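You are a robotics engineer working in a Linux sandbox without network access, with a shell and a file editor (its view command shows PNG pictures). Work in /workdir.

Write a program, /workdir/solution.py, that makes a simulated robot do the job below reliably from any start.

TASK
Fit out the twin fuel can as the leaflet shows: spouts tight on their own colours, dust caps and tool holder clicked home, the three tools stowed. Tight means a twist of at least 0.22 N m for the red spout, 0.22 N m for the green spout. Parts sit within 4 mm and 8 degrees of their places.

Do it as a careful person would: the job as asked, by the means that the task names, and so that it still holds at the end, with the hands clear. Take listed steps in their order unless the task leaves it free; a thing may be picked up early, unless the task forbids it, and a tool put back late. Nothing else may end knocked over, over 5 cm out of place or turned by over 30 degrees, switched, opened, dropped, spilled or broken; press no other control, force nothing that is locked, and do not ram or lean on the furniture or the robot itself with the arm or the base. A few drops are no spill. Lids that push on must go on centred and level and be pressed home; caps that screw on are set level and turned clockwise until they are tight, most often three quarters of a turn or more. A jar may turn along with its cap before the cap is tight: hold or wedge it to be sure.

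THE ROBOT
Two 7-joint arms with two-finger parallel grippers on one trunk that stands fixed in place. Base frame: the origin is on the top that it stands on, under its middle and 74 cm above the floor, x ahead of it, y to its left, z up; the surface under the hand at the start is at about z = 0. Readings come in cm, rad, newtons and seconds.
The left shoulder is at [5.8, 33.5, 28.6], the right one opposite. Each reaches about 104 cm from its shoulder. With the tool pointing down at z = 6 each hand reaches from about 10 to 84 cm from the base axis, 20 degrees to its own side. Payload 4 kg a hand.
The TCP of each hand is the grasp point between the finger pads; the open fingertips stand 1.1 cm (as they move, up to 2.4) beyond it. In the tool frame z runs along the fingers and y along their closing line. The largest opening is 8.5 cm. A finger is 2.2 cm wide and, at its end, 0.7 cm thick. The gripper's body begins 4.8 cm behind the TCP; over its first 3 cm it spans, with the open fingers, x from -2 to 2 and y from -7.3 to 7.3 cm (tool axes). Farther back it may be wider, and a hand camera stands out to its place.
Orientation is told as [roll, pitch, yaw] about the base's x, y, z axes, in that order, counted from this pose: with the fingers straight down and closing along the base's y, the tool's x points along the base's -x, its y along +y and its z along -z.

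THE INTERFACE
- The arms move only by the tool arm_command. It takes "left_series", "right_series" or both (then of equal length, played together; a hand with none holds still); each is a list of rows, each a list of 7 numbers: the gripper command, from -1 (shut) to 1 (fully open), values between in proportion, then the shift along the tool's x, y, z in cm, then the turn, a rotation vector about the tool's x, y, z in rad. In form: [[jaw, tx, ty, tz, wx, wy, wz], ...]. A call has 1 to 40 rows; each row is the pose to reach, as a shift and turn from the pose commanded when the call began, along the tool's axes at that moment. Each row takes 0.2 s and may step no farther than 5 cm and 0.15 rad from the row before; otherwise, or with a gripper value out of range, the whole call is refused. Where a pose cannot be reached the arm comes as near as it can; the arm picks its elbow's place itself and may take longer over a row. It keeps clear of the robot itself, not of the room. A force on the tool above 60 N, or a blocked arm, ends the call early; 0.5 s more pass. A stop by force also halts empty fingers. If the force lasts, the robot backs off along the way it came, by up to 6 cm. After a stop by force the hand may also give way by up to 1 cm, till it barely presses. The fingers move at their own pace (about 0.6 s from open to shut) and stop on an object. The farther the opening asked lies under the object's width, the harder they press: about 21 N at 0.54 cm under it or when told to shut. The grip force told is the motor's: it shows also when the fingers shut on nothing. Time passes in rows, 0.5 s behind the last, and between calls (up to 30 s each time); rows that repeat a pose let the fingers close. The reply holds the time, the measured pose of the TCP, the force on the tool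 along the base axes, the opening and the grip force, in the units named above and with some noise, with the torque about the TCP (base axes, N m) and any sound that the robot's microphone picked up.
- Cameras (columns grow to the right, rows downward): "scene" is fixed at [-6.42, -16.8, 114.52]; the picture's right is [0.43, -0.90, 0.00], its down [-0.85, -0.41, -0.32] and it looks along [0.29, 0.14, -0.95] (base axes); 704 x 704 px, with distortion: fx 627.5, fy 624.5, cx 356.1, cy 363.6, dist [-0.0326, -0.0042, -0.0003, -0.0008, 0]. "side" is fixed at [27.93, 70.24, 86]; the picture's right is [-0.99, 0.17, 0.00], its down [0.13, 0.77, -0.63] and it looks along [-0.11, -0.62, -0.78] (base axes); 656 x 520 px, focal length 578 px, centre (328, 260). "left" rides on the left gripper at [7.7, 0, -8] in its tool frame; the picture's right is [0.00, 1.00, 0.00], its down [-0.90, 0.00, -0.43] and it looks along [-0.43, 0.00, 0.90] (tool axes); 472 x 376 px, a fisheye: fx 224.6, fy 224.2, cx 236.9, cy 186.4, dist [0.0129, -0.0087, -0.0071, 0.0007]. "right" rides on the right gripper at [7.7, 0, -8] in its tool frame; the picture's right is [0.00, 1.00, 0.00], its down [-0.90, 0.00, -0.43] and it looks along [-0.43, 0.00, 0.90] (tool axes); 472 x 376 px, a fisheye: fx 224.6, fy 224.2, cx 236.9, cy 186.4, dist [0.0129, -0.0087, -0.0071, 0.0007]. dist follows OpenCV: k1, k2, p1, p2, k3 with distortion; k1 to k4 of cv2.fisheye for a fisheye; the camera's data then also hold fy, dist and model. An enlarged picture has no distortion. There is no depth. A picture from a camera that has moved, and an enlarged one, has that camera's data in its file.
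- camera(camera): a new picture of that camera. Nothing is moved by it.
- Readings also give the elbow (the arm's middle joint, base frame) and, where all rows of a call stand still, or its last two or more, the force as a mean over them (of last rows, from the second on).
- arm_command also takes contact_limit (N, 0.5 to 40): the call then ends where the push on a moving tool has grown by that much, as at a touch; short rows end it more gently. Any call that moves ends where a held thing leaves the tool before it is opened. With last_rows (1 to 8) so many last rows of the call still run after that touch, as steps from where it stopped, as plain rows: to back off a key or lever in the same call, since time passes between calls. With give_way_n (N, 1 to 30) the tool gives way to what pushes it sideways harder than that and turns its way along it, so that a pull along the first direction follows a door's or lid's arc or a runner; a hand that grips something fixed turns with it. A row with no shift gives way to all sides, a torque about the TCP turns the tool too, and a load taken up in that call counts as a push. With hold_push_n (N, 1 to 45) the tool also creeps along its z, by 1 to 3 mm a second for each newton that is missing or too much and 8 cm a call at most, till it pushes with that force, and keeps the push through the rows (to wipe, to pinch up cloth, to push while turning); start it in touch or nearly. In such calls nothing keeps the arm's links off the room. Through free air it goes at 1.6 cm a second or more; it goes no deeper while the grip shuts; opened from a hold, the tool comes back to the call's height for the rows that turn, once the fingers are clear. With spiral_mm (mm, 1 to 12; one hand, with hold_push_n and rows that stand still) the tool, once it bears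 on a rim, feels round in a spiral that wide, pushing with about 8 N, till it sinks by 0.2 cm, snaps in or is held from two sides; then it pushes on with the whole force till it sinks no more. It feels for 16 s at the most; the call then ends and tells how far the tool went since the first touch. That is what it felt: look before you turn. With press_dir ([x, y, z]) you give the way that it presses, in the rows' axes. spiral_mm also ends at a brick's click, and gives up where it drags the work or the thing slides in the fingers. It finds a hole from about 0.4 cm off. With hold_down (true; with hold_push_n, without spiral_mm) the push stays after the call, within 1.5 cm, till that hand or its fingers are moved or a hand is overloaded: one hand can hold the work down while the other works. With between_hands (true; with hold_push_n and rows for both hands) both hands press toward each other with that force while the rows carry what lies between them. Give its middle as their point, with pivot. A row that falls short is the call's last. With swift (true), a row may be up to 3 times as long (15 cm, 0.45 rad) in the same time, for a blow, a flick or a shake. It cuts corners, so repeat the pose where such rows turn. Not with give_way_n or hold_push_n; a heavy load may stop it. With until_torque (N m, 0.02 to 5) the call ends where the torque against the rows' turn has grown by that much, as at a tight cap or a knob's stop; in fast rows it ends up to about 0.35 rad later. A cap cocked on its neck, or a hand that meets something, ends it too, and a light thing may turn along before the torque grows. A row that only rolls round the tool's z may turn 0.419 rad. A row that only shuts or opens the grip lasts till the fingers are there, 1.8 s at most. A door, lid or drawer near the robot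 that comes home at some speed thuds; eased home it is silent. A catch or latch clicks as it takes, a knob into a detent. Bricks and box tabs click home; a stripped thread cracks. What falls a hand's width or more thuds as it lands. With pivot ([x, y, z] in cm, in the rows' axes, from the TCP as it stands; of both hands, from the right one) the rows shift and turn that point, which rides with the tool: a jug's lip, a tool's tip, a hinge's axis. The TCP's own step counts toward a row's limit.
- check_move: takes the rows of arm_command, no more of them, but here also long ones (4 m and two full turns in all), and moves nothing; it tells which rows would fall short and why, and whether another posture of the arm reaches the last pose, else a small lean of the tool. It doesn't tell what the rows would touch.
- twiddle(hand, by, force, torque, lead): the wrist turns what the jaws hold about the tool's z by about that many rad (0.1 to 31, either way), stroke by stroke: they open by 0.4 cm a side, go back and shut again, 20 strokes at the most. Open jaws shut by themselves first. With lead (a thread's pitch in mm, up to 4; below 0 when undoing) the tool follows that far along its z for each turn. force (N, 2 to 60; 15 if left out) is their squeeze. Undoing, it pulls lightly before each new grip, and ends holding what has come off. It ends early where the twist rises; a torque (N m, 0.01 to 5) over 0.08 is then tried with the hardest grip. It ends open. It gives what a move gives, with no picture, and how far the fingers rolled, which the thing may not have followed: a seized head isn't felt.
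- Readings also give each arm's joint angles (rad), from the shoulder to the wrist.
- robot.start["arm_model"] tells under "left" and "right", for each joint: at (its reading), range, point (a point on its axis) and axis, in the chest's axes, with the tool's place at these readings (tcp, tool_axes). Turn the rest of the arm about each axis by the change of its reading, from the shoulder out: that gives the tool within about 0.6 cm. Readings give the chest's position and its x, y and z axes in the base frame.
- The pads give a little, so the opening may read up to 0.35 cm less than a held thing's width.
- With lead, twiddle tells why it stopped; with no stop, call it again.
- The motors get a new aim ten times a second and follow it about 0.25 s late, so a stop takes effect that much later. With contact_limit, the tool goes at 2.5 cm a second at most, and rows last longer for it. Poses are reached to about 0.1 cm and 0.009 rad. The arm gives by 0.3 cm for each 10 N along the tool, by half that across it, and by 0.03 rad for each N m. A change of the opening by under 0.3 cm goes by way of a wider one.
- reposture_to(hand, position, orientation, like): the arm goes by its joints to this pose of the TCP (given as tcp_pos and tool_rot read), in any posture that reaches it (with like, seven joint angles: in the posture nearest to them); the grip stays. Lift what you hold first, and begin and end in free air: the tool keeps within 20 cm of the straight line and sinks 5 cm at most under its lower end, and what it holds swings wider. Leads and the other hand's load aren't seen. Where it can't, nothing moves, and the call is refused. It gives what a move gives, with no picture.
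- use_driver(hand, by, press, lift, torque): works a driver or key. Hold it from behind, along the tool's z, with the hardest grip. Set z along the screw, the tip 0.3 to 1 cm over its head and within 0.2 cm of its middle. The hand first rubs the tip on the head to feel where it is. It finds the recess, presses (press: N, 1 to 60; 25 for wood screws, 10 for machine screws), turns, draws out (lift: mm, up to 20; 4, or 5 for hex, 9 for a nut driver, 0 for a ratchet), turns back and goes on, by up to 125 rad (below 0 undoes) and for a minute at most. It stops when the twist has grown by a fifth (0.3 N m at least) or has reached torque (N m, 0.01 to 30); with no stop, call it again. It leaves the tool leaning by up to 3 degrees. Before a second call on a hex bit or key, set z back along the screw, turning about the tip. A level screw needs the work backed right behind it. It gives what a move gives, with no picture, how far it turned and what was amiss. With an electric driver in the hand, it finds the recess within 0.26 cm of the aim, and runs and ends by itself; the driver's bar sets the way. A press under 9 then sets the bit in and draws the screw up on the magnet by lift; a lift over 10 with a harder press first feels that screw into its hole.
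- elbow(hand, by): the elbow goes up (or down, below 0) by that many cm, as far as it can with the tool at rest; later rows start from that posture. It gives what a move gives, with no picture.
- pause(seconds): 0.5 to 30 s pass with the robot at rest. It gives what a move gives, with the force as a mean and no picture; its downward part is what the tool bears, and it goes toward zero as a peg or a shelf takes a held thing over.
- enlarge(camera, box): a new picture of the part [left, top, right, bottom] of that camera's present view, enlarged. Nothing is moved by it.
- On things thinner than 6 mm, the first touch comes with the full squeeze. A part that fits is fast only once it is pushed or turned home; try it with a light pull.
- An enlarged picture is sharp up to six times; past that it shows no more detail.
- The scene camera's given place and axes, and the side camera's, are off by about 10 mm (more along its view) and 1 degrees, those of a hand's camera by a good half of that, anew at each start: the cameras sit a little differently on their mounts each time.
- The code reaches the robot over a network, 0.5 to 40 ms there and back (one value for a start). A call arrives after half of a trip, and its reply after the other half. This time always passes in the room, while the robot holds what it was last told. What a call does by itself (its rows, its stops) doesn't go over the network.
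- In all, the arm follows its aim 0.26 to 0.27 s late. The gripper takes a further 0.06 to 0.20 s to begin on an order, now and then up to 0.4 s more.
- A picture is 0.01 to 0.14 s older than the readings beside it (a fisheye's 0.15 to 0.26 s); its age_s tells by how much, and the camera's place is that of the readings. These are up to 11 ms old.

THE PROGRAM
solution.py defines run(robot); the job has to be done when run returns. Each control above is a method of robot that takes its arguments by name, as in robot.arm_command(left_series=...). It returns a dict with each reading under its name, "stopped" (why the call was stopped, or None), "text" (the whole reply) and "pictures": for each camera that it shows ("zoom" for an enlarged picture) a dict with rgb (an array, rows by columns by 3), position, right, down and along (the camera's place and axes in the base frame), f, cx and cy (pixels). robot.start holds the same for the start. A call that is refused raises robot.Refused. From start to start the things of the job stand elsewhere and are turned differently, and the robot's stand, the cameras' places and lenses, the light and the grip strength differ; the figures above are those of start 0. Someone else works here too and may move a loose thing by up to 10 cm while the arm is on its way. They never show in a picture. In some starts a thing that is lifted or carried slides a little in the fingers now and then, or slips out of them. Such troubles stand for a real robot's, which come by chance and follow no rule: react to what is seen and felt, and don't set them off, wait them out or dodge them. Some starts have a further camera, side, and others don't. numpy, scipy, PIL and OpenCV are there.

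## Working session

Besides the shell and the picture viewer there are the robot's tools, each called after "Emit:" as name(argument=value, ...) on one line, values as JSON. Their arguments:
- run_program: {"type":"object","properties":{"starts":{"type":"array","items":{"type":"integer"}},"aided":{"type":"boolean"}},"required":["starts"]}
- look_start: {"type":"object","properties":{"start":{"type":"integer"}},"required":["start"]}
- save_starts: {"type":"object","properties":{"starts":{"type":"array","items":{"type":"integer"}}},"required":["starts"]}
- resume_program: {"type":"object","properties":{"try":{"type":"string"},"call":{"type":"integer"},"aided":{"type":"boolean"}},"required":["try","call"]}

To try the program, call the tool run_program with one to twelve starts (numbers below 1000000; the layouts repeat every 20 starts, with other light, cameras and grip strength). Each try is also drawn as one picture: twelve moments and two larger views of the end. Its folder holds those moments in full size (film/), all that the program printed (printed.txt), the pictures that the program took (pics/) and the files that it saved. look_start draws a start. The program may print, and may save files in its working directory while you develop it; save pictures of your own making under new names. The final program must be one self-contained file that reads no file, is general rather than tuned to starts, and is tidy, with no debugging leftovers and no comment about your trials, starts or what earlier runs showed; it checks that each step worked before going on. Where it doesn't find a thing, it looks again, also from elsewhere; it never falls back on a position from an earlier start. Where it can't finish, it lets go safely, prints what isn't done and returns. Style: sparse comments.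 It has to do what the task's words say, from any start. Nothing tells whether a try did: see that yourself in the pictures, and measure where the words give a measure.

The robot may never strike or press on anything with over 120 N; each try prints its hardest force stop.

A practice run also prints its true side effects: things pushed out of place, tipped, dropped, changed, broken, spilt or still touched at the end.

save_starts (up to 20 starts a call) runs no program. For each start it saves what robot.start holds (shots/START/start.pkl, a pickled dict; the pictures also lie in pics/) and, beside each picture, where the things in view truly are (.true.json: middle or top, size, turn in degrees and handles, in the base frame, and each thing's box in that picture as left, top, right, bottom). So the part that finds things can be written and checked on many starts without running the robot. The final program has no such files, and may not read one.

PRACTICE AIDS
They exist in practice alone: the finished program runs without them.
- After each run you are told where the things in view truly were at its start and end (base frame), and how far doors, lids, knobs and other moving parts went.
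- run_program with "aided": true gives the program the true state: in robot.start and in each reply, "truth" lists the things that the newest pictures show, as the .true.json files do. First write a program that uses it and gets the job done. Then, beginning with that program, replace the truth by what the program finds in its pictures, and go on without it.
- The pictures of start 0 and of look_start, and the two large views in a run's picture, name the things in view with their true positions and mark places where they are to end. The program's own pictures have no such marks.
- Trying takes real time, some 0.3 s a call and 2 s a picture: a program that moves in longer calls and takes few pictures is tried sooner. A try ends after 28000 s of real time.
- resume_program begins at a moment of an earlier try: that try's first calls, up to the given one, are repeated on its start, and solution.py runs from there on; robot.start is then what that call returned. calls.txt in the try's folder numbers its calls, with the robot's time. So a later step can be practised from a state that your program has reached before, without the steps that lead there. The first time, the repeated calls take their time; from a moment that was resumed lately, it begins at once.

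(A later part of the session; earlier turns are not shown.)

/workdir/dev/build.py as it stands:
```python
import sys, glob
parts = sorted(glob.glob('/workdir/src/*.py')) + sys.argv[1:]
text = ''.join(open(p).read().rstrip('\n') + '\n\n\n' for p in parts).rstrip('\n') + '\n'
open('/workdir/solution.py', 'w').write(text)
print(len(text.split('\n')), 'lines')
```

```bash
cd /workdir && sed -n 330,600p src/70_job.py; cat dev/debug.py; cat dev/res.sh
```

```text
        hand.travel(reach.joints)
        hand.glide(shift(z=1.5) @ reach.pose)
        hand.settle(shift(z=1.5) @ reach.pose, within=0.1)
        hand.move(shift(z=-1) @ reach.pose, 0.2, contact_limit=3)
        self.let_go(hand, LIFT)

    def regrip(self, hand, step):
        self.set_down(hand, step)
        return self.fetch(step)

    def pass_over(self, giver, step):
        """Gives the part to the other hand, if that can take it to its seat."""
        thing, taker = step.thing, giver.other
        grips = grips_of(thing.shape)
        ways = dict(zip(grips, self.ways_in(taker, step, grips)))
        plan = self.handover(giver, step, self.present_grip(giver), ways)
        if not plan:
            return None
        grip, (giving, taking, take) = plan
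        taker.park()
        giver.travel(giving)
        taker.open(grip.width + 2)
        taker.travel(taking)
        taker.rest()
        self.scout.feel(giver)
        goal = giver.held_pose() @ take
        taker.glide(goal @ shift(z=-2.5))
        taker.settle(goal @ shift(z=-2.5), within=0.06)
        taker.move(goal, 0.4, contact_limit=6)
        taker.settle(goal)
        self.take(taker, thing, grip, giver.held_pose())
        giver.open(giver.width + 2)
        giver.glide(giver.pose @ BACK)
        giver.park()
        taker.rest()
        self.scout.feel(taker)
        return taker

    def make_room(self, step):
        """Shifts the can a little by its handle, so that the remaining seats can be reached."""
        can, start = self.can, self.can.pose
        remaining = self.steps[self.steps.index(step):]
        offsets = np.c_[np.cos(ring_of(12)), np.sin(ring_of(12)), np.zeros(12)] * CAN_LEEWAY
        goals = shift(*(self.can_home - can.middle() + offsets).T) @ start
        free = self.room.clearance(placed(goals, CAN.balls()), [can, *can.riders], 20.0, -np.inf)
        counts = np.zeros(len(goals))
        for number in np.flatnonzero(free > 0.3):
            can.put(goals[number])
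            counts[number] = self.reachable(step) and sum(map(self.reachable, remaining))
        can.put(start)
        picks = self.picks(can, 7.0)
        if not counts.any() or not picks:
            raise Trouble(f"the seat of the {step.thing.name} is out of reach")
        hand, grip, reach = picks[0]
        self.grasp(hand, can, grip, reach)
        goal = goals[np.argmax(counts + 0.01 * free)] @ inv(hand.hold)
        try:
            hand.rise(0.8, 0.3)
            hand.glide(shift(z=0.8) @ goal, 0.4)
            hand.move(goal, 0.2, contact_limit=6)
        except Slipped:
            self.lose_can()
        finally:
            if hand.held:
                self.let_go(hand)
        if not self.scout.inspect(can):
            self.lose_can()

    # Fitting

    def place(self, hand, step):
        """Puts the held part on its seat, changing hands or grips where it has to."""
        for _ in range(4):
            way, = self.ways_in(hand, step, [self.present_grip(hand)], (0.3, 0.65))
            if way:
                break
            hand = self.pass_over(hand, step) or self.regrip(hand, step)
        else:
            raise Trouble(f"the {step.thing.name} sits badly in the fingers")
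        self.bring(hand, step, way)
        try:
            if step.thing.shape in (CAP, HOLDER):
                self.click(hand, step)
            else:
                self.insert(hand, step, 1.3 if step.thing.shape is SPOUT else max(0.8, 0.2 * step.entry))
        finally:
            if hand.held and self.height_of(hand, step) < step.entry:
                self.let_go(hand)
        return hand

    def aim(self, hand, step, height):
        """The tool's pose with the held part this far above its seat."""
        return shift(z=height) @ self.seat_near(step, hand.held_pose()) @ inv(hand.hold)

    def height_of(self, hand, step):
        return hand.held_pose()[2, 3] - step.seat[2, 3]

    def bring(self, hand, step, way):
        """Brings the held part just above its seat, measured and lined up."""
        hand.other.park()
        hand.travel(way.joints)
        step.brought, views = True, []
        for height in (step.entry + LOOK_HEIGHT, step.entry + 1.2):
            hand.glide(self.aim(hand, step, height))
            hand.rest()
            self.scout.feel(hand)
            views += self.can_views(hand, step)
            if not self.scout.confirm(self.can, views, 0.3 if views[2:] else 1.2):
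                self.lose_can()
        goal = self.aim(hand, step, step.entry + 0.35)
        hand.glide(goal, 0.5)
        hand.settle(goal, hand.hold[:3, 3])

    def push(self, hand, force, steps=np.zeros((4, 6)), **options):
        return hand.send(steps, hold_push_n=force, press_dir=(-hand.pose[2, :3]).tolist(), **options)

    def lower(self, hand, step, height, force=4):
        """Straight down till the part is this far above its seat or touches; tells how far it is."""
        hand.move(shift(z=height - self.height_of(hand, step)) @ hand.pose, 0.2, contact_limit=force)
        return self.height_of(hand, step)

    def back_out(self, hand, step, reason):
        hand.glide(shift(z=step.entry + 1 - self.height_of(hand, step)) @ hand.pose, 0.4)
        raise Trouble(f"the {step.thing.name} {reason}")

    def insert(self, hand, step, enough):
        """Lowers the part, feeling for the way in where it catches."""
        if self.lower(hand, step, -0.3) > enough:
            self.push(hand, 6, spiral_mm=3)
        if self.height_of(hand, step) > enough and self.lower(hand, step, -0.3, 6) > enough:
            self.back_out(hand, step, "catches on its way in")

    def click(self, hand, step):
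        heard = hand.heard
        self.insert(hand, step, 0.9)
        for force in (12, 18):
            self.push(hand, force, np.zeros((6, 6)))
            if hand.heard > heard:
                break
        else:
            self.push(hand, 1, np.zeros((8, 6)))
            if not self.resists(hand):
                self.back_out(hand, step, "does not click home")
        step.fast = True

    def take_spout(self, step, grips, swings=(0.0,)):
        """Grips the spout that stands on its neck."""
        picks = self.picks(step.thing, LIFT, grips, swings)
        if not picks:
            raise Trouble(f"no hand can turn the {step.thing.name}")
        hand, grip, reach = picks[0]
        self.grasp(hand, step.thing, grip, reach)
        return hand

    def run_down(self, step):
        """Screws the spout down by its collar, stroke by stroke, until it bears on the ring."""
        hand = self.take_spout(step, [COLLAR_GRIP])
        try:
            turned = 0.0
            while turned < 36:
                ahead = self.free_roll(hand, 1)
                turned += max(ahead, 1.0)
                self.push(hand, SCREW_PUSH)
                pace = 0.2 if self.height_of(hand, step) > 0.45 else 0.1
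                if not self.roll(hand, ahead, pace, hold_push_n=SCREW_PUSH, until_torque=0.17):
                    self.wind_back(hand, step)
                elif self.height_of(hand, step) < 0.45:
                    return
                else:
                    self.roll(hand, -self.free_roll(hand, -1), 0.2, hold_push_n=2)
            if self.height_of(hand, step) > 0.45:
                raise Trouble(f"the thread of the {step.thing.name} does not take")
        finally:
            if hand.held:
                self.let_go(hand)

    def twist(self, hand, axis):
        """The torque about the axis that acts on the tool, in N m."""
        lever = (hand.pose[:3, 3] - axis[:3, 3]) / 100
        return (hand.torque + np.cross(lever, hand.force)) @ axis[:3, 2]

    def tighten(self, step):
        """Takes the spout by its wide nut and turns it in small steps, measuring the twist."""
        last_resort = Grip(shift(z=8.3), 2.5, 0.0, 3.1, 20)
        hand = self.take_spout(step, [*NUT_GRIPS, last_resort], (0, -TIGHTENING / 2, -TIGHTENING))
        axis, twists = self.can.pose @ step.seat, []
        try:
            self.push(hand, SCREW_PUSH)
            for _ in range(round(TIGHTENING / 0.03)):
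                poses = axis @ turn("z", [-0.015, -0.03, -0.03, -0.03]) @ inv(axis) @ hand.pose
                self.push(hand, SCREW_PUSH, [vector_of(inv(hand.pose) @ pose) for pose in poses])
                twists.append(self.twist(hand, axis))
                if twists[-1] > TWIST_AIM or sum(twist > TWIST_ENOUGH for twist in twists) > 4:
                    break
            self.push(hand, 2)
        finally:
            if hand.held:
                self.let_go(hand, LIFT)
        if max(twists) < TWIST_AIM and sum(twist > TWIST_ENOUGH for twist in twists) < 2:
            raise Trouble(f"the {step.thing.name} does not come tight")
        step.fast = True
        return hand

    def wind_back(self, hand, step):
        """Takes a new grip on the spout, as far back as the wrist goes."""
        thing, angle = hand.held, self.free_roll(hand, -1)
        self.push(hand, 2)
        pose = shift(z=self.height_of(hand, step)) @ self.can.pose @ step.seat
        hand.open(3.6)
        thing.put(pose)
        self.roll(hand, -angle)
        goal = aligned(hand.pose, pose @ COLLAR_GRIP.pose)
        hand.glide(goal)
        hand.settle(goal, within=0.05)
        self.take(hand, thing, COLLAR_GRIP, pose)

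    def free_roll(self, hand, sign):
        """How far the tool can roll about its own axis."""
        angles = sign * np.arange(0.2, 5.7, 0.2)
        balls = placed(hand.pose @ turn("z", angles), gripper_balls(3.6))
        good = self.room.clearance(balls) > 0.3
        good &= hand.side * sign * hand.joints[6] + np.abs(angles) < 2.8
        return 0.2 * np.cumprod(good).sum()

    def roll(self, hand, angle, pace=0.4, **options):
        count = int(abs(angle) / pace) + 1
        for done in range(0, count, 36):
            shares = np.arange(1, min(count - done, 36) + 1) / count
            stopped = hand.send([[0, 0, 0, 0, 0, angle * share] for share in (*shares, shares[-1])],
                                **options)["stopped"]
            if stopped:
                return stopped
        return None


def run(robot):
    Job(robot).run()
# ================================================================ dev only
import time, pickle, traceback, os
np.set_printoptions(precision=2, suppress=True, linewidth=200)
def truth_pose(t):
    c = np.array(t['centre'], float); yaw = np.radians(t['yaw']); n = t['name']
    if n == 'twin fuel can': return shift(c[0], c[1], 0) @ turn('z', yaw) @ shift(0, 1.0, 0)
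    return None
class Spy:
    def __init__(s, robot): s.r = robot; s.start = robot.start; s.Refused = robot.Refused; s.n = 0; s.clock = 0; s.truth = []; s.t0 = time.time()
    def __getattr__(s, name):
        def f(**kw):
            try: r = getattr(s.r, name)(**kw)
            except s.Refused as e:
                log('REFUSED', name, str(e)[:150]); raise
            s.n += 1; s.last = r; s.clock = r.get('clock', s.clock)
            if name in ('camera', 'enlarge'): s.truth = r.get('truth', [])
            else:
                ex = [l[:200] for l in r['text'].split('\n') if l and not any(l.startswith(k) for k in ('left_', 'right_', 'chest', 'clock', 'truth', 'head')) and 'joints allow' not in l]
                if ex: log(name, ex)
            return r
        return f
SPY = None; LOG = None; DEPTH = [0]
def log(*a):
    global LOG
    if LOG is None: LOG = open('log.txt', 'w')
    print('%4d %4.0f %4.0f' % (SPY.n, SPY.clock, time.time() - SPY.t0), ' ' * DEPTH[0], *a, file=LOG, flush=True)
def short(a):
    if isinstance(a, Step): return a.thing.name
    if isinstance(a, (Thing, Hand)): return a.name
    if isinstance(a, (int, float, bool, str, np.floating)) or a is None: return str(round(a, 2) if isinstance(a, (float, np.floating)) else a)[:40]
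    return '.'
def state(h):
    return f"{h.name[0]} {h.pose[:3, 3]} tilt {np.degrees(tilt_of(h.pose @ DOWN)):.0f} F{h.force} T{h.torque} gap {h.gap} q7 {h.joints[6]:.2f}" + (f" held {h.held_pose()[:3, 3]} tilt {np.degrees(tilt_of(h.held_pose())):.1f}" if h.held else '')
def trace(cls, name, enter=True, after=None):
    if not hasattr(cls, name): return
    old = getattr(cls, name)
    def new(self, *a, **k):
        if enter: log(name, *map(short, a))
        DEPTH[0] += 1
        try: r = old(self, *a, **k)
        except Trouble as e:
            log('!!', name, e); raise
        finally: DEPTH[0] -= 1
        try:
            if after: after(self, r, *a)
        except Exception as e: log('trace error', name, repr(e))
        return r
    setattr(cls, name, new)
def hand_after(name):
    return lambda s, r, h, *a: log(name, '->', short(r), state(h))
for n in ('survey', 'install', 'fetch', 'pass_over', 'glance', 'set_down', 'make_room', 'click', 'run_down', 'tighten', 'locate'): trace(Job, n)
for n in ('lower', 'roll', 'resists'): trace(Job, n, False, hand_after(n))
trace(Job, 'take', False, lambda s, r, h, *a: log('take', state(h), 'grip', SPY.last.get(h.name + '_grasp_force')))
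trace(Job, 'push', False, lambda s, r, h, f, *a: log('push', f, state(h)) if f != 2 and f != SCREW_PUSH else None)
trace(Job, 'let_go', False, lambda s, r, h, *a: log('let_go', h.name))
trace(Job, 'sits', False, lambda s, r, st, *a: log('sits', r, st.thing.middle() - st.thing.middle(s.seat_near(st, st.thing.pose)), 'rot', np.degrees(vector_of(inv(s.seat_near(st, st.thing.pose)) @ st.thing.pose)[3:])) if st.brought else None)
trace(Job, 'bring', True, lambda s, r, h, *a: log('brought', state(h)))
trace(Job, 'choose', False, lambda s, r, *a: log('choose', r[0].name, 'lean %.0f' % np.degrees(r[1].lean), 'w', r[1].width, 'open', r[2].opening, 'cost %.1f' % r[2].cost))
trace(Job, 'twist', False, lambda s, r, h, *a: log('twist %.2f' % r, state(h)))
for n in ('seek', 'inspect'): trace(Scout, n)
trace(Scout, 'calibrate', True, lambda s, r, h, *a: log('lens', h.lens.error * [1, 1, 1, 57, 57, 57]))
trace(Scout, 'identify', False, lambda s, r, t, *a: log('identify', t.name, r, t.middle() if r else ''))
trace(Scout, 'confirm', False, lambda s, r, t, *a: None if r else log('confirm FAILED', t.name))
trace(Scout, 'feel', False, lambda s, r, h: log('feel', h.hold[:3, 3], state(h)))
TRUE_NAME = {'ring': 'sealing ring', 'strainer': 'neck strainer', 'spout of the red': 'red spout', 'spout of the green': 'green spout', 'cap of the red': 'red dust cap', 'cap of the green': 'green dust cap',
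             'holder': 'tool holder', 'wedge': 'pocket wedge', 'crayon': 'timber crayon', 'spanner': 'black plug spanner', 'can': 'twin fuel can'}
NFIT = [0]
def overlay(view, room, thing, pose):
    im = np.ascontiguousarray(np.clip(view.image, 0, 255).astype('u1')[:, :, ::-1])
    rows = visible_edges(room, thing, pose, view)
    px = view.pixels(carry(pose, rows[:, :3]))
    for u, v in px: cv2.circle(im, (int(round(u * 16)), int(round(v * 16))), 14, (0, 255, 255), -1, cv2.LINE_AA, 4)
    return cv2.resize(im, (420, 420), interpolation=cv2.INTER_AREA)
old_fit = Fit.__init__
def new_fit(self, room, thing, views, pose, *a, **k):
    old_fit(self, room, thing, views, pose, *a, **k)
    NFIT[0] += 1
    name = next((v for k_, v in TRUE_NAME.items() if k_ in thing.name), None)
    mid = thing.middle(self.pose); err = ''
    ts = [t for t in SPY.truth if t['name'] == name]
    if ts:
        t = min(ts, key=lambda t: norm(np.array(t['centre']) - mid))
        err = 'err %s' % (mid - t['centre'] if name != 'twin fuel can' else np.r_[(self.pose - truth_pose(t))[:2, 3], np.degrees(wrap(np.arctan2(self.pose[1, 0], self.pose[0, 0]) - np.radians(t['yaw'])))]) + ' true tilt %s yaw %s' % (t['tilt'], t['yaw'])
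    log('fit%d' % NFIT[0], thing.name[:14], 'v%d' % len(views), 'sup %.2f n %d' % (self.support, self.count), 'mid', mid, 'tilt %.1f' % np.degrees(tilt_of(self.pose)), '' if thing.shape.round and tilt_of(self.pose) < 0.5 else 'x %.0f z %.0f' % tuple(np.degrees(np.arctan2(self.pose[1, [0, 2]], self.pose[0, [0, 2]]))), 'moved %.2f' % norm(mid - thing.middle(pose)), err)
    if hasattr(views[0], 'index'):
        os.makedirs('fits', exist_ok=True)
        pickle.dump(dict(thing=thing.name, pose=pose, a=a[:4], result=self.pose, support=self.support, truth=ts, things={t.name: (t.pose, t.seat) for t in room.things},
            views=[(v.index, v.robot_balls.astype('f2'), {t.name: p for t, p in v.carried.items()}, v.lens.error) for v in views]), open('fits/%d.pkl' % NFIT[0], 'wb'))
    if len(views) <= 4:
        os.makedirs('fits', exist_ok=True)
        cv2.imwrite('fits/%d.jpg' % NFIT[0], np.hstack([overlay(v, room, thing, self.pose) for v in views]))
Fit.__init__ = new_fit
old_picture = Hand.picture
def new_picture(self, points):
    view = old_picture(self, points); view.index = SPY.n; return view
Hand.picture = new_picture
def snapshot(job, tag):
    things = {t.name: (t.pose, t.seat, t.last_place) for t in job.room.things}
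    hands = {h.name: (h.lens.error, h.lens.nominal, h.jaw, h.held and h.held.name, h.hold, h.width) for h in job.hands}
    os.makedirs('snaps', exist_ok=True)
    hands['steps'] = {s.thing.name: (s.attempts, s.brought, s.fast) for s in job.steps}
    pickle.dump((things, hands, job.can_home), open('snaps/%d.pkl' % SPY.n, 'wb')); log('SNAP', SPY.n, tag)
old_install = Job.install
def new_install(self, step):
    snapshot(self, step.thing.name); return old_install(self, step)
Job.install = new_install
RESUME = None
def run(robot):
    global SPY
    SPY = Spy(robot)
    log('begun', time.strftime('%H:%M:%S'), os.getpid(), os.cpu_count())
    try:
        if RESUME:
            things, hands, home = pickle.loads(RESUME[1])
            SPY.n = RESUME[0]
            SPY.start = dict(SPY.pause(seconds=0.5)); SPY.start['pictures'] = {h: SPY.camera(camera=h)['pictures'][h] for h in ('left', 'right')}
        job = Job(SPY)
        if RESUME:
            job.can_home = home
            by = {t.name: t for t in job.room.things}
            for n, t in by.items():
                t.pose, t.seat, t.last_place = things[n]
                if t.seat is not None: job.can.riders.append(t)
            for h in job.hands:
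                h.lens.error, h.lens.nominal, h.jaw, held, h.hold, h.width = hands[h.name]; h.held = by.get(held)
            for st in job.steps: st.attempts, st.brought, st.fast = hands.get('steps', {}).get(st.thing.name, (0, False, False))
            job.survey = lambda: None
            job.steps[:] = [s for s in job.steps if s.thing.seat is None]
        job.run()
    except Exception:
        log(traceback.format_exc()); print(traceback.format_exc()[-700:])
    import resource
    log('END', 'cpu %.0f' % time.process_time(), 'MB', resource.getrusage(resource.RUSAGE_SELF).ru_maxrss // 1000)
#!/bin/bash
# usage: res.sh try call [extra]
cd /workdir; python -c "print('RESUME = ($2, %r)' % open('runs/$1/snaps/$2.pkl','rb').read())" > /tmp/resume.py; python dev/build.py dev/debug.py /tmp/resume.py $3
```

```bash
cd /workdir && grep -n -E "!!|install|Trying|force|stopped|heard" runs/030_start65/log.txt | cut -c1-200 | head -70
```

```text
48:  80  156  454  install sealing ring of the red side
70: 121  233  584    arm_command ["stopped in row 14 (left hand): the force on the tool changed by as much as was asked; the commanded pose now lies on the row's line, as far along as the tool got"]
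78: 126  237  595  install sealing ring of the green side
100: 163  302  728    arm_command ["stopped in row 15 (right hand): the force on the tool changed by as much as was asked; the commanded pose now lies on the row's line, as far along as the tool got"]
108: 168  307  739  install strainer of the red side
130: 209  374  855    arm_command ["stopped in row 17 (left hand): the force on the tool changed by as much as was asked; the commanded pose now lies on the row's line, as far along as the tool got"]
138: 214  378  866  install strainer of the green side
160: 248  432  969    arm_command ["stopped in row 17 (left hand): the force on the tool changed by as much as was asked; the commanded pose now lies on the row's line, as far along as the tool got"]
168: 253  436  980  install spout of the red side
190: 294  494 1089    arm_command ["stopped in row 12 (left hand): the force on the tool changed by as much as was asked; the commanded pose now lies on the row's line, as far along as the tool got"]
208: 346  593 1278     arm_command ['stopped in row 20 (left hand): the torque grew by the amount asked; the commanded pose is now the measured one']
209: 346  593 1278    roll -> stopped in row 20 (left hand): the torqu l [15.29  6.73 25.04] tilt 0 F[0.3 0.4 1.2] T[ 0.01 -0.05 -0.15] gap 2.44 q7 2.65 held [15.27  6.77 17.43] tilt 0.4
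228: 380  636 1354  install spout of the green side
250: 424  691 1441    arm_command ["stopped in row 13 (left hand): the force on the tool changed by as much as was asked; the commanded pose now lies on the row's line, as far along as the tool got"]
271: 489  803 1662     arm_command ['stopped in row 8 (left hand): the torque grew by the amount asked; the commanded pose is now the measured one']
272: 489  803 1662    roll -> stopped in row 8 (left hand): the torque l [31.41 15.63 24.83] tilt 0 F[-0.3 -0.6  0.3] T[-0.01  0.02 -0.2 ] gap 2.36 q7 1.40 held [31.37 15.65 17.23] tilt 0.2
279: 501  825 1700    !! tighten the spout of the green side is not where it was
280: 501  825 1700   !! install the spout of the green side is not where it was
282: 501  825 1700  install spout of the green side
295: 531  876 1796     arm_command ['stopped in row 3 (left hand): the torque grew by the amount asked; the commanded pose is now the measured one']
296: 531  876 1796    roll -> stopped in row 3 (left hand): the torque l [31.28 15.44 24.88] tilt 0 F[-1.2  0.5 -0.2] T[ 0.04 -0.05 -0.11] gap 2.36 q7 1.35 held [31.26 15.38 17.29] tilt 0.2
323: 566  924 1923  install dust cap of the red side
338: 592  973 1992     !! feel the dust cap of the red side is not seen in the fingers
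339: 592  973 1992    !! bring the dust cap of the red side is not seen in the fingers
340: 592  973 1992   !! install the dust cap of the red side is not seen in the fingers
342: 592  973 1992  install dust cap of the red side
346: 596  976 2000     !! feel the dust cap of the red side is not seen in the fingers
347: 596  976 2000    !! bring the dust cap of the red side is not seen in the fingers
348: 596  976 2000   !! install the dust cap of the red side is not seen in the fingers
350: 596  976 2000  install dust cap of the red side
354: 600  979 2006     !! feel the dust cap of the red side is not seen in the fingers
355: 600  979 2006    !! bring the dust cap of the red side is not seen in the fingers
356: 600  979 2006   !! install the dust cap of the red side is not seen in the fingers
358: 600  979 2006  install dust cap of the red side
360: 601  982 2015    reposture_to ['stops so far: 1, the hardest at 75 N', 'stopped (right hand): the force on the tool passed its limit at 75 N (the readings are from after the stop); the commanded 
361: 601  982 2015    !! set_down the dust cap of the red side left the fingers
362: 601  982 2015   !! install the dust cap of the red side left the fingers
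363: 602  984 2018  arm_command ['heard: thud', 'stops so far: 1, the hardest at 75 N']
365: 602  984 2018  install dust cap of the red side
439: 676 1153 2243     !! seek the dust cap of the red side is nowhere to be seen
440: 676 1153 2243    !! locate the dust cap of the red side is nowhere to be seen
441: 676 1153 2243   !! install the dust cap of the red side is nowhere to be seen
443: 676 1153 2243  install dust cap of the red side
519: 751 1332 2501     !! seek the dust cap of the red side is nowhere to be seen
520: 751 1332 2501    !! locate the dust cap of the red side is nowhere to be seen
521: 751 1332 2501   !! install the dust cap of the red side is nowhere to be seen
523: 751 1332 2501  install dust cap of the red side
598: 826 1510 2750     !! seek the dust cap of the red side is nowhere to be seen
599: 826 1510 2750    !! locate the dust cap of the red side is nowhere to be seen
600: 826 1510 2750   !! install the dust cap of the red side is nowhere to be seen
602: 826 1510 2750  install dust cap of the red side
681: 901 1687 3005     !! seek the dust cap of the red side is nowhere to be seen
682: 901 1687 3005    !! locate the dust cap of the red side is nowhere to be seen
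683: 901 1687 3005   !! install the dust cap of the red side is nowhere to be seen
```

```bash
cd /workdir && grep -n -E "!!|install" runs/030_start72/log.txt | cut -c1-160 | head -30; grep -n "twist" runs/030_start61/log.txt | cut -c1-150
```

```text
50:  79  145  472  install sealing ring of the red side
80: 123  236  652  install sealing ring of the green side
110: 162  292  768  install strainer of the red side
140: 208  362  894  install strainer of the green side
148: 216  376  913    !! fetch the strainer of the green side is not where it was
149: 216  376  913   !! install the strainer of the green side is not where it was
151: 217  378  915  install strainer of the green side
191: 283  495 1109  install spout of the red side
259: 424  725 1484  install spout of the green side
308: 529  910 1905    !! tighten the spout of the green side is not where it was
309: 529  910 1905   !! install the spout of the green side is not where it was
311: 529  910 1905  install spout of the green side
330: 569  966 1979    !! tighten the spout of the green side is not where it was
331: 569  966 1979   !! install the spout of the green side is not where it was
333: 569  966 1979  install spout of the green side
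352: 609 1020 2050    !! tighten the spout of the green side is not where it was
353: 609 1020 2050   !! install the spout of the green side is not where it was
355: 609 1020 2050  install spout of the green side
374: 651 1079 2131    !! tighten the spout of the green side is not where it was
375: 651 1079 2131   !! install the spout of the green side is not where it was
377: 651 1079 2131  install spout of the green side
396: 691 1137 2218    !! tighten the spout of the green side is not where it was
397: 691 1137 2218   !! install the spout of the green side is not where it was
399: 691 1137 2218  install spout of the green side
418: 730 1193 2301    !! tighten the spout of the green side is not where it was
419: 730 1193 2301   !! install the spout of the green side is not where it was
421: 730 1193 2301  install spout of the green side
440: 773 1251 2386    !! tighten the spout of the green side is not where it was
441: 773 1251 2386   !! install the spout of the green side is not where it was
443: 773 1251 2386  install spout of the green side
224: 385  625 1353    twist 0.16 l [24.99 -1.86 19.92] tilt 45 F[-0.8   0.63  7.06] T[0.22 0.18 0.15] gap 5.02 q7 1.89 held [24.49 -2.65 17.31] tilt 0
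225: 386  627 1356    twist 0.01 l [25.04 -1.83 19.92] tilt 45 F[-1.19  1.78  7.  ] T[-0.17  0.15 -0.01] gap 5.02 q7 1.89 held [24.51 -2.62 17.31] til
226: 387  628 1360    twist 0.23 l [25.07 -1.81 19.91] tilt 45 F[-1.08  1.33  8.3 ] T[-0.07  0.39  0.21] gap 5.02 q7 1.89 held [24.52 -2.58 17.3 ] til
227: 388  629 1363    twist 0.45 l [25.12 -1.84 19.91] tilt 45 F[-0.6   2.11  9.42] T[0.26 0.28 0.43] gap 5.02 q7 1.89 held [24.55 -2.59 17.3 ] tilt 0
289: 528  842 1777    twist 0.05 l [40.81  7.16 19.95] tilt 44 F[-2.6  -0.69  8.54] T[0.04 0.17 0.03] gap 4.93 q7 -0.87 held [40.91  6.21 17.3 ] tilt 
290: 529  843 1782    twist 0.20 l [40.84  7.17 19.98] tilt 44 F[-2.64 -1.16  8.4 ] T[-0.21  0.1   0.18] gap 4.93 q7 -0.87 held [40.91  6.22 17.33] ti
291: 530  845 1788    twist 0.05 l [40.92  7.19 19.99] tilt 44 F[-0.3  -1.64  7.57] T[0.02 0.46 0.05] gap 4.93 q7 -0.87 held [40.97  6.24 17.34] tilt 
292: 531  846 1793    twist 0.31 l [41.    7.18 19.99] tilt 44 F[-0.58 -0.33  8.14] T[-0.25  0.    0.31] gap 4.93 q7 -0.87 held [41.02  6.23 17.34] ti
293: 532  848 1799    twist -0.01 l [41.02  7.15 19.98] tilt 44 F[ 1.06 -1.15  7.71] T[-0.43  0.13  0.  ] gap 4.93 q7 -0.87 held [41.    6.2  17.33] t
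294: 533  849 1805    twist 0.41 l [41.03  7.14 19.98] tilt 44 F[-0.75 -0.49  8.72] T[0.03 0.11 0.4 ] gap 4.93 q7 -0.87 held [40.99  6.18 17.33] tilt 
295: 534  850 1810    twist 0.12 l [41.04  7.13 19.97] tilt 44 F[-0.5  -1.27  8.45] T[-0.25 -0.03  0.12] gap 4.93 q7 -0.86 held [40.97  6.17 17.32] ti
296: 535  852 1816    twist 0.07 l [41.12  7.17 19.98] tilt 44 F[-0.66 -0.99  8.35] T[-0.11  0.02  0.07] gap 4.93 q7 -0.86 held [41.02  6.22 17.33] ti
297: 536  853 1821    twist 0.12 l [41.16  7.14 19.98] tilt 44 F[ 0.49 -0.88  7.83] T[-0.16  0.02  0.13] gap 4.93 q7 -0.86 held [41.04  6.2  17.33] ti
298: 537  854 1827    twist 0.09 l [41.19  7.11 19.97] tilt 44 F[-0.5  -0.83  8.56] T[0.01 0.03 0.09] gap 4.93 q7 -0.85 held [41.04  6.16 17.32] tilt 
299: 538  856 1832    twist -0.07 l [41.18  7.09 19.97] tilt 44 F[ 0.43 -0.86  8.39] T[-0.19  0.09 -0.06] gap 4.93 q7 -0.85 held [41.    6.15 17.32] t
300: 539  857 1838    twist 0.31 l [41.28  7.08 19.97] tilt 44 F[-0.59  0.05  8.47] T[-0.01  0.4   0.3 ] gap 4.93 q7 -0.85 held [41.08  6.15 17.32] ti
301: 540  858 1843    twist 0.41 l [41.28  7.04 19.97] tilt 44 F[ 0.5  -1.23  8.  ] T[ 0.16 -0.06  0.42] gap 4.93 q7 -0.85 held [41.05  6.12 17.32] ti
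302: 541  860 1849    twist 0.07 l [41.26  7.01 19.96] tilt 44 F[ 0.37 -1.09  8.11] T[-0.3   0.39  0.08] gap 4.93 q7 -0.84 held [41.    6.09 17.31] ti
```

```bash
cd /workdir && sed -n 196,232p runs/030_start61/log.txt | cut -c1-210; echo ....; sed -n 262,325p runs/030_start61/log.txt | cut -c1-200
```

```text
 301  476 1109     fit96 spout of the r v1 sup 0.84 n 219 mid [24.47 -2.53 23.26] tilt 0.4  moved 0.02 err [-0.03  0.07 -0.04] true tilt 0 yaw -121.0
 304  480 1115     fit97 spout of the r v1 sup 0.85 n 226 mid [24.45 -2.48 23.23] tilt 0.4  moved 0.06 err [-0.05  0.12 -0.07] true tilt 0 yaw -121.0
 304  480 1115     fit98 spout of the r v2 sup 0.85 n 447 mid [24.48 -2.52 23.3 ] tilt 0.3  moved 0.09 err [-0.02  0.08  0.  ] true tilt 0 yaw -121.0
 309  486 1123    take r [24.44 -2.52 26.02] tilt 1 F[-0.4  -0.22  0.2 ] T[ 0.01 -0.02  0.04] gap 2.39 q7 -2.33 held [24.49 -2.56 18.41] tilt 0.3 grip 33.6
 311  489 1129    roll -> None r [24.46 -2.5  26.  ] tilt 0 F[-0.8 -1.7  6.1] T[0.04 0.1  0.01] gap 2.39 q7 -2.66 held [24.5  -2.51 18.39] tilt 0.2
 314  497 1140    roll -> None r [24.51 -2.48 25.99] tilt 0 F[0.2 0.9 0.1] T[ 0.04 -0.01  0.01] gap 3.61 q7 1.71
 316  499 1143    take r [24.44 -2.58 25.97] tilt 0 F[ 0.45 -0.01 -0.09] T[0.01 0.02 0.  ] gap 2.36 q7 1.72 held [24.44 -2.55 18.38] tilt 0.1 grip 33.3
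 318  508 1164    roll -> None r [24.47 -2.59 25.77] tilt 0 F[ 2.1 -2.3  7.7] T[-0.02  0.04  0.04] gap 2.36 q7 -1.67 held [24.46 -2.59 18.18] tilt 0.1
 321  514 1172    roll -> None r [24.44 -2.61 25.7 ] tilt 0 F[-0.8  0.1  0.5] T[ 0.03 -0.02 -0.01] gap 3.63 q7 1.80
 324  517 1176    take r [24.46 -2.6  25.82] tilt 0 F[-0.45  0.12  0.22] T[ 0.02 -0.01 -0.01] gap 2.47 q7 1.85 held [24.43 -2.55 18.19] tilt 0.1 grip 33.4
 326  526 1197    roll -> None r [24.49 -2.58 25.59] tilt 0 F[-2.3 -2.4 10. ] T[-0.05  0.05  0.02] gap 2.47 q7 -1.77 held [24.46 -2.55 17.96] tilt 0.4
 329  533 1206    roll -> None r [24.44 -2.62 25.48] tilt 0 F[-0.1  0.1  0.4] T[-0.03  0.    0.02] gap 3.58 q7 1.75
 336  538 1213    take r [24.49 -2.54 25.5 ] tilt 0 F[ 0.19 -0.37  0.21] T[-0.02 -0.01 -0.04] gap 2.41 q7 1.75 held [24.46 -2.55 17.86] tilt 0.0 grip 33.7
 338  547 1233    roll -> None r [24.36 -2.45 25.28] tilt 0 F[-2.7 -0.2  8.8] T[-0.12  0.08  0.05] gap 2.41 q7 -1.75 held [24.39 -2.48 17.64] tilt 0.1
 341  554 1241    roll -> None r [24.41 -2.55 25.24] tilt 0 F[0.3 0.8 0.3] T[ 0.03 -0.01  0.01] gap 3.63 q7 1.80
 344  556 1245    take r [24.46 -2.55 25.22] tilt 0 F[-0.44  0.19  0.  ] T[-0.01  0.    0.  ] gap 2.4 q7 1.81 held [24.44 -2.54 17.64] tilt 0.0 grip 33.1
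 347  569 1274    roll -> None r [24.44 -2.54 25.  ] tilt 0 F[-0.8 -0.5  6.8] T[-0.05  0.04  0.04] gap 2.4 q7 -1.92 held [24.46 -2.55 17.42] tilt 0.2
 350  576 1283    roll -> None r [24.5  -2.53 24.96] tilt 0 F[-0.4  0.   0.2] T[0.   0.03 0.  ] gap 3.61 q7 1.87
 355  580 1289    take r [24.47 -2.61 25.05] tilt 0 F[-0.68 -0.18  0.22] T[ 0.07 -0.02  0.03] gap 2.38 q7 1.87 held [24.45 -2.6  17.43] tilt 0.1 grip 33.5
 357  583 1296     arm_command ['stopped in row 7 (right hand): the torque grew by the amount asked; the commanded pose is now the measured one']
 357  583 1296    roll -> stopped in row 7 (right hand): the torqu r [24.52 -2.63 25.02] tilt 0 F[ 1.4 -0.8  0.4] T[ 0.07 -0.02 -0.17] gap 2.38 q7 1.47 held [24.54 -2.61 17.4 ] tilt 0.1
 360  588 1302    let_go right
 360  588 1302   tighten spout of the red side
 368  607 1324     fit99 spout of the r v1 sup 0.82 n 160 mid [24.56 -2.62 22.3 ] tilt 0.2  moved 0.16 err [ 0.06 -0.02 -0.1 ] true tilt 0 yaw -124.0
 368  607 1324     fit100 spout of the r v1 sup 0.83 n 160 mid [24.56 -2.62 22.31] tilt 0.2  moved 0.01 err [ 0.06 -0.02 -0.09] true tilt 0 yaw -124.0
 371  610 1329     fit101 spout of the r v1 sup 0.76 n 140 mid [24.54 -2.65 22.27] tilt 0.3  moved 0.05 err [ 0.04 -0.05 -0.13] true tilt 0 yaw -124.0
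 371  610 1329     fit102 spout of the r v2 sup 0.81 n 301 mid [24.55 -2.63 22.29] tilt 0.2  moved 0.03 err [ 0.05 -0.03 -0.11] true tilt 0 yaw -124.0
 383  623 1345    take l [24.97 -1.85 19.92] tilt 45 F[0.11 0.34 0.7 ] T[-0.18  0.25 -0.24] gap 5.02 q7 1.89 held [24.49 -2.65 17.3 ] tilt 0.2 grip 34.0
 385  625 1353    twist 0.16 l [24.99 -1.86 19.92] tilt 45 F[-0.8   0.63  7.06] T[0.22 0.18 0.15] gap 5.02 q7 1.89 held [24.49 -2.65 17.31] tilt 0.3
 386  627 1356    twist 0.01 l [25.04 -1.83 19.92] tilt 45 F[-1.19  1.78  7.  ] T[-0.17  0.15 -0.01] gap 5.02 q7 1.89 held [24.51 -2.62 17.31] tilt 0.4
 387  628 1360    twist 0.23 l [25.07 -1.81 19.91] tilt 45 F[-1.08  1.33  8.3 ] T[-0.07  0.39  0.21] gap 5.02 q7 1.89 held [24.52 -2.58 17.3 ] tilt 0.4
 388  629 1363    twist 0.45 l [25.12 -1.84 19.91] tilt 45 F[-0.6   2.11  9.42] T[0.26 0.28 0.43] gap 5.02 q7 1.89 held [24.55 -2.59 17.3 ] tilt 0.3
 392  637 1373    let_go left
 392  637 1373   glance left spout of the red side
 394  637 1377     fit103 can v2 sup 0.77 n 280 mid [33.16  0.97 10.8 ] tilt 0.0 x 28 z -109 moved 0.14 err [ 0.21 -0.08 -0.59] true tilt 0 yaw 29.0
 394  637 1377    fit104 spout of the r v2 sup 0.82 n 320 mid [24.59 -2.62 22.27] tilt 0.2  moved 0.14 err [ 0.09 -0.02 -0.13] true tilt 0 yaw -130.0
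 394  637 1377    sits True [-0.04 -0.03 -0.13] rot [-0.11 -0.17 -0.  ]
....
 441  694 1456     fit119 spout of the g v1 sup 0.78 n 225 mid [40.81  6.28 23.22] tilt 0.1  moved 0.02 err [ 0.11  0.08 -0.08] true tilt 0 yaw -7.0
 441  694 1456     fit120 spout of the g v2 sup 0.80 n 443 mid [40.79  6.28 23.24] tilt 0.1  moved 0.03 err [ 0.09  0.08 -0.06] true tilt 0 yaw -7.0
 448  703 1464    take l [40.8   6.27 25.84] tilt 0 F[-0.07 -0.25  0.11] T[ 0.   -0.01  0.01] gap 2.35 q7 2.05 held [40.79  6.27 18.24] tilt 0.1 grip 33.7
 450  706 1470    roll -> None l [40.8   6.2  25.79] tilt 0 F[-1.3  0.6  8. ] T[0.03 0.12 0.  ] gap 2.35 q7 2.56 held [40.81  6.2  18.19] tilt 0.1
 453  714 1478    roll -> None l [40.68  6.17 25.76] tilt 0 F[-0.5 -0.7 -0.1] T[0.   0.04 0.03] gap 3.65 q7 -1.39
 458  718 1483    take l [40.76  6.23 25.79] tilt 1 F[-0.69  0.02  0.66] T[0.   0.07 0.06] gap 2.35 q7 -1.39 held [40.69  6.19 18.21] tilt 0.1 grip 33.7
 460  726 1503    roll -> None l [40.82  6.21 25.58] tilt 0 F[-3.6  1.2  7.8] T[ 0.   -0.18  0.07] gap 2.42 q7 1.95 held [40.87  6.24 18.  ] tilt 0.4
 463  733 1514    roll -> None l [40.82  6.19 25.51] tilt 0 F[-0.3  0.1 -0.6] T[-0.01  0.03 -0.01] gap 3.63 q7 -1.99
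 470  738 1525    take l [40.78  6.2  25.62] tilt 0 F[ 0.32  1.36 -0.03] T[ 0.04  0.   -0.04] gap 2.4 q7 -1.98 held [40.79  6.21 17.99] tilt 0.0 grip 33.3
 472  748 1555    roll -> None l [40.75  6.06 25.4 ] tilt 0 F[-1.3  0.8  8.9] T[0.13 0.08 0.01] gap 2.48 q7 1.90 held [40.74  6.01 17.77] tilt 0.4
 475  755 1568    roll -> None l [40.82  6.2  25.19] tilt 0 F[ 0.   0.4 -0.4] T[ 0.01  0.02 -0.01] gap 3.62 q7 -2.00
 482  760 1579    take l [40.75  6.2  25.39] tilt 0 F[0.65 0.33 0.1 ] T[ 0.03 -0.03  0.  ] gap 2.46 q7 -2.00 held [40.77  6.21 17.78] tilt 0.1 grip 33.8
 485  773 1624    roll -> None l [40.71  6.08 25.14] tilt 0 F[-1.4  0.8  7.1] T[0.13 0.09 0.04] gap 2.46 q7 2.06 held [40.74  6.07 17.53] tilt 0.3
 488  780 1637    roll -> None l [40.75  6.24 25.05] tilt 0 F[-0.3 -0.1 -0.5] T[-0.03 -0.05  0.01] gap 3.68 q7 -1.99
 495  786 1645    take l [40.73  6.17 25.12] tilt 0 F[ 0.08 -0.02  0.18] T[0.01 0.   0.03] gap 2.4 q7 -1.99 held [40.72  6.17 17.55] tilt 0.1 grip 33.8
 498  798 1687    roll -> None l [40.74  6.09 24.9 ] tilt 0 F[-2.1  0.4  8.2] T[0.04 0.   0.05] gap 2.43 q7 1.90 held [40.76  6.06 17.33] tilt 0.1
 501  805 1701    roll -> None l [40.67  6.24 24.79] tilt 0 F[0.  0.2 0.8] T[-0.05  0.02 -0.01] gap 3.67 q7 -1.96
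 503  807 1705    take l [40.78  6.18 24.94] tilt 0 F[-0.5  -0.43  0.51] T[-0.1   0.1  -0.03] gap 2.46 q7 -1.96 held [40.74  6.19 17.35] tilt 0.1 grip 33.9
 505  810 1716     arm_command ['stopped in row 5 (left hand): the torque grew by the amount asked; the commanded pose is now the measured one']
 505  810 1716    roll -> stopped in row 5 (left hand): the torque l [40.77  6.2  24.92] tilt 0 F[-1.2  0.3  0.1] T[ 0.03  0.17 -0.12] gap 2.46 q7 -1.69 held [40.74  6.26 17.33] tilt 0.2
 508  814 1723    let_go left
 508  814 1723   tighten spout of the green side
 514  825 1741     fit121 spout of the g v1 sup 0.84 n 231 mid [40.85  6.17 22.33] tilt 0.5  moved 0.10 err [ 0.05  0.07 -0.07] true tilt 0 yaw -9.0
 514  825 1741     fit122 spout of the g v1 sup 0.84 n 231 mid [40.85  6.16 22.32] tilt 0.6  moved 0.02 err [ 0.05  0.06 -0.08] true tilt 0 yaw -9.0
 517  829 1748     fit123 spout of the g v1 sup 0.80 n 195 mid [40.83  6.35 22.31] tilt 0.6  moved 0.05 err [ 0.03  0.25 -0.09] true tilt 0 yaw -9.0
 517  829 1749     fit124 spout of the g v2 sup 0.81 n 423 mid [40.86  6.26 22.32] tilt 1.4  moved 0.07 err [ 0.06  0.16 -0.08] true tilt 0 yaw -9.0
 526  839 1766    take l [40.77  7.16 19.96] tilt 44 F[-1.15  0.16  0.31] T[ 0.06  0.1  -0.14] gap 4.93 q7 -0.87 held [40.89  6.22 17.31] tilt 0.9 grip 34.0
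 528  842 1777    twist 0.05 l [40.81  7.16 19.95] tilt 44 F[-2.6  -0.69  8.54] T[0.04 0.17 0.03] gap 4.93 q7 -0.87 held [40.91  6.21 17.3 ] tilt 0.8
 529  843 1782    twist 0.20 l [40.84  7.17 19.98] tilt 44 F[-2.64 -1.16  8.4 ] T[-0.21  0.1   0.18] gap 4.93 q7 -0.87 held [40.91  6.22 17.33] tilt 0.8
 530  845 1788    twist 0.05 l [40.92  7.19 19.99] tilt 44 F[-0.3  -1.64  7.57] T[0.02 0.46 0.05] gap 4.93 q7 -0.87 held [40.97  6.24 17.34] tilt 0.8
 531  846 1793    twist 0.31 l [41.    7.18 19.99] tilt 44 F[-0.58 -0.33  8.14] T[-0.25  0.    0.31] gap 4.93 q7 -0.87 held [41.02  6.23 17.34] tilt 0.9
 532  848 1799    twist -0.01 l [41.02  7.15 19.98] tilt 44 F[ 1.06 -1.15  7.71] T[-0.43  0.13  0.  ] gap 4.93 q7 -0.87 held [41.    6.2  17.33] tilt 0.9
 533  849 1805    twist 0.41 l [41.03  7.14 19.98] tilt 44 F[-0.75 -0.49  8.72] T[0.03 0.11 0.4 ] gap 4.93 q7 -0.87 held [40.99  6.18 17.33] tilt 0.7
 534  850 1810    twist 0.12 l [41.04  7.13 19.97] tilt 44 F[-0.5  -1.27  8.45] T[-0.25 -0.03  0.12] gap 4.93 q7 -0.86 held [40.97  6.17 17.32] tilt 0.6
 535  852 1816    twist 0.07 l [41.12  7.17 19.98] tilt 44 F[-0.66 -0.99  8.35] T[-0.11  0.02  0.07] gap 4.93 q7 -0.86 held [41.02  6.22 17.33] tilt 0.7
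 536  853 1821    twist 0.12 l [41.16  7.14 19.98] tilt 44 F[ 0.49 -0.88  7.83] T[-0.16  0.02  0.13] gap 4.93 q7 -0.86 held [41.04  6.2  17.33] tilt 0.8
 537  854 1827    twist 0.09 l [41.19  7.11 19.97] tilt 44 F[-0.5  -0.83  8.56] T[0.01 0.03 0.09] gap 4.93 q7 -0.85 held [41.04  6.16 17.32] tilt 0.6
 538  856 1832    twist -0.07 l [41.18  7.09 19.97] tilt 44 F[ 0.43 -0.86  8.39] T[-0.19  0.09 -0.06] gap 4.93 q7 -0.85 held [41.    6.15 17.32] tilt 0.8
 539  857 1838    twist 0.31 l [41.28  7.08 19.97] tilt 44 F[-0.59  0.05  8.47] T[-0.01  0.4   0.3 ] gap 4.93 q7 -0.85 held [41.08  6.15 17.32] tilt 0.8
 540  858 1843    twist 0.41 l [41.28  7.04 19.97] tilt 44 F[ 0.5  -1.23  8.  ] T[ 0.16 -0.06  0.42] gap 4.93 q7 -0.85 held [41.05  6.12 17.32] tilt 0.8
 541  860 1849    twist 0.07 l [41.26  7.01 19.96] tilt 44 F[ 0.37 -1.09  8.11] T[-0.3   0.39  0.08] gap 4.93 q7 -0.84 held [41.    6.09 17.31] tilt 0.7
 545  867 1863    let_go left
 545  867 1863   glance left spout of the green side
 547  867 1870     fit125 can v2 sup 0.37 n 1308 mid [33.33  0.87 10.8 ] tilt 0.0 x 29 z -105 moved 0.06 err [ 1.02 -2.38 15.51] true tilt 0 yaw 13.0
 547  867 1871    confirm FAILED can
 547  867 1871    fit126 spout of the g v2 sup 0.85 n 474 mid [41.03  6.21 22.42] tilt 0.9  moved 0.26 err [0.13 0.21 0.02] true tilt 0 yaw -32.0
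 547  867 1871    sits True [0.26 0.   0.02] rot [ 0.82 -0.17  0.  ]
 547  867 1871  SNAP 547 dust cap of the red side
 547  867 1871  install dust cap of the red side
 547  867 1871   locate dust cap of the red side
 547  867 1871   fetch dust cap of the red side
 547  867 1875    choose left lean 0 w 2.5 open 4.5 cost 0.6
 552  881 1891     fit127 dust cap of th v1 sup 0.91 n 99 mid [47.57 35.22  1.53] tilt 0.1  moved 0.04 err [0.07 0.02 0.03] true tilt 0 yaw 123.0
 552  881 1891     fit128 dust cap of th v1 sup 0.91 n 99 mid [47.57 35.22  1.53] tilt 0.1  moved 0.00 err [0.07 0.02 0.03] true tilt 0 yaw 123.0
 555  884 1895     fit129 dust cap of th v1 sup 0.88 n 100 mid [47.57 35.23  1.53] tilt 0.1  moved 0.01 err [0.07 0.03 0.03] true tilt 0 yaw 123.0
 555  884 1895     fit130 dust cap of th v2 sup 0.93 n 199 mid [47.57 35.22  1.51] tilt 0.1  moved 0.02 err [0.07 0.02 0.01] true tilt 0 yaw 123.0
 563  893 1905    take l [47.58 35.16  3.26] tilt 0 F[-0.02  0.17  0.15] T[ 0.   -0.01  0.03] gap 2.42 q7 -1.41 held [47.59 35.22  0.48] tilt 0.1 grip 33.4
 566  897 1913     fit131 dust cap of th v1 sup 0.82 n 83 mid [47.7  35.27 13.49] tilt 0.2  moved 0.11 err [ 0.1  -0.03 -0.01] true tilt 0 yaw 123.0
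 566  897 1913     fit132 dust cap of th v1 sup 0.82 n 83 mid [47.7  35.27 13.49] tilt 0.2  moved 0.11 err [ 0.1  -0.03 -0.01] true tilt 0 yaw 123.0
 566  897 1913    feel [0.   0.07 2.71] l [47.63 35.27 15.1 ] tilt 0 F[-0.09 -0.08 -0.13] T[-0.02 -0.03 -0.04] gap 2.42 q7 -1.43 held [47.71 35.27 12.39] tilt 0.2
 566  897 1913   bring left dust cap of the red side .
 571  904 1927     fit133 dust cap of th v1 sup 0.86 n 84 mid [24.62 -2.54 32.91] tilt 0.2  moved 0.04 err [ 0.02 -0.04  0.01] true tilt 0 yaw 96.0
 571  904 1927     fit134 dust cap of th v1 sup 0.86 n 84 mid [24.62 -2.53 32.91] tilt 0.2  moved 0.04 err [ 0.02 -0.03  0.01] true tilt 0 yaw 96.0
 571  904 1928    feel [0.04 0.08 2.71] l [24.54 -2.54 34.52] tilt 0 F[ 0.27 -0.27 -0.21] T[0.   0.   0.03] gap 2.42 q7 -2.38 held [24.63 -2.54 31.81] tilt 0.2
```

```bash
cd /workdir && for s in 62 63 65 68 72 73 78; do echo == $s; grep -E "twist|tighten" runs/030_start$s/log.txt | awk '{ if ($4=="twist") printf "%s ", $5; else if ($4=="tighten") printf "\n  T: " }' ; echo; done | cut -c1-200; cat runs/030_start61/printed.txt; ls runs/030_start61
```

```text
== 62

== 63

  T: 0.35 0.39 0.49 
  T: 0.10 0.27 0.35 0.42 
== 65

  T: 0.25 0.31 0.36 0.26 0.45 
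  T: 
  T: 0.19 0.21 0.20 0.19 0.22 0.22 0.20 0.22 0.24 0.33 0.32 0.14 0.44 
== 68

  T: 
  T: 0.33 0.24 0.44 
  T: 0.29 0.32 0.02 0.38 0.49 
== 72

  T: -0.01 0.09 0.18 0.18 0.28 0.24 0.41 0.42 0.28 0.48 
  T: 
  T: 
  T: 
  T: 
  T: 
  T: 
  T: 
  T: 
== 73

  T: 0.19 0.18 0.10 0.42 0.45 
  T: 0.13 0.19 0.17 0.42 0.20 0.26 0.07 0.36 0.37 0.42 
== 78

  T: 0.16 0.18 0.21 0.40 0.51 
  T: 0.27 0.36 0.37 0.34 0.44 
Trying again: the can is not where it was
Trying again: the spanner has moved
The can is fitted out.
calls.txt
film
film.png
fits
log.txt
pics
printed.txt
snaps
solution.py
```

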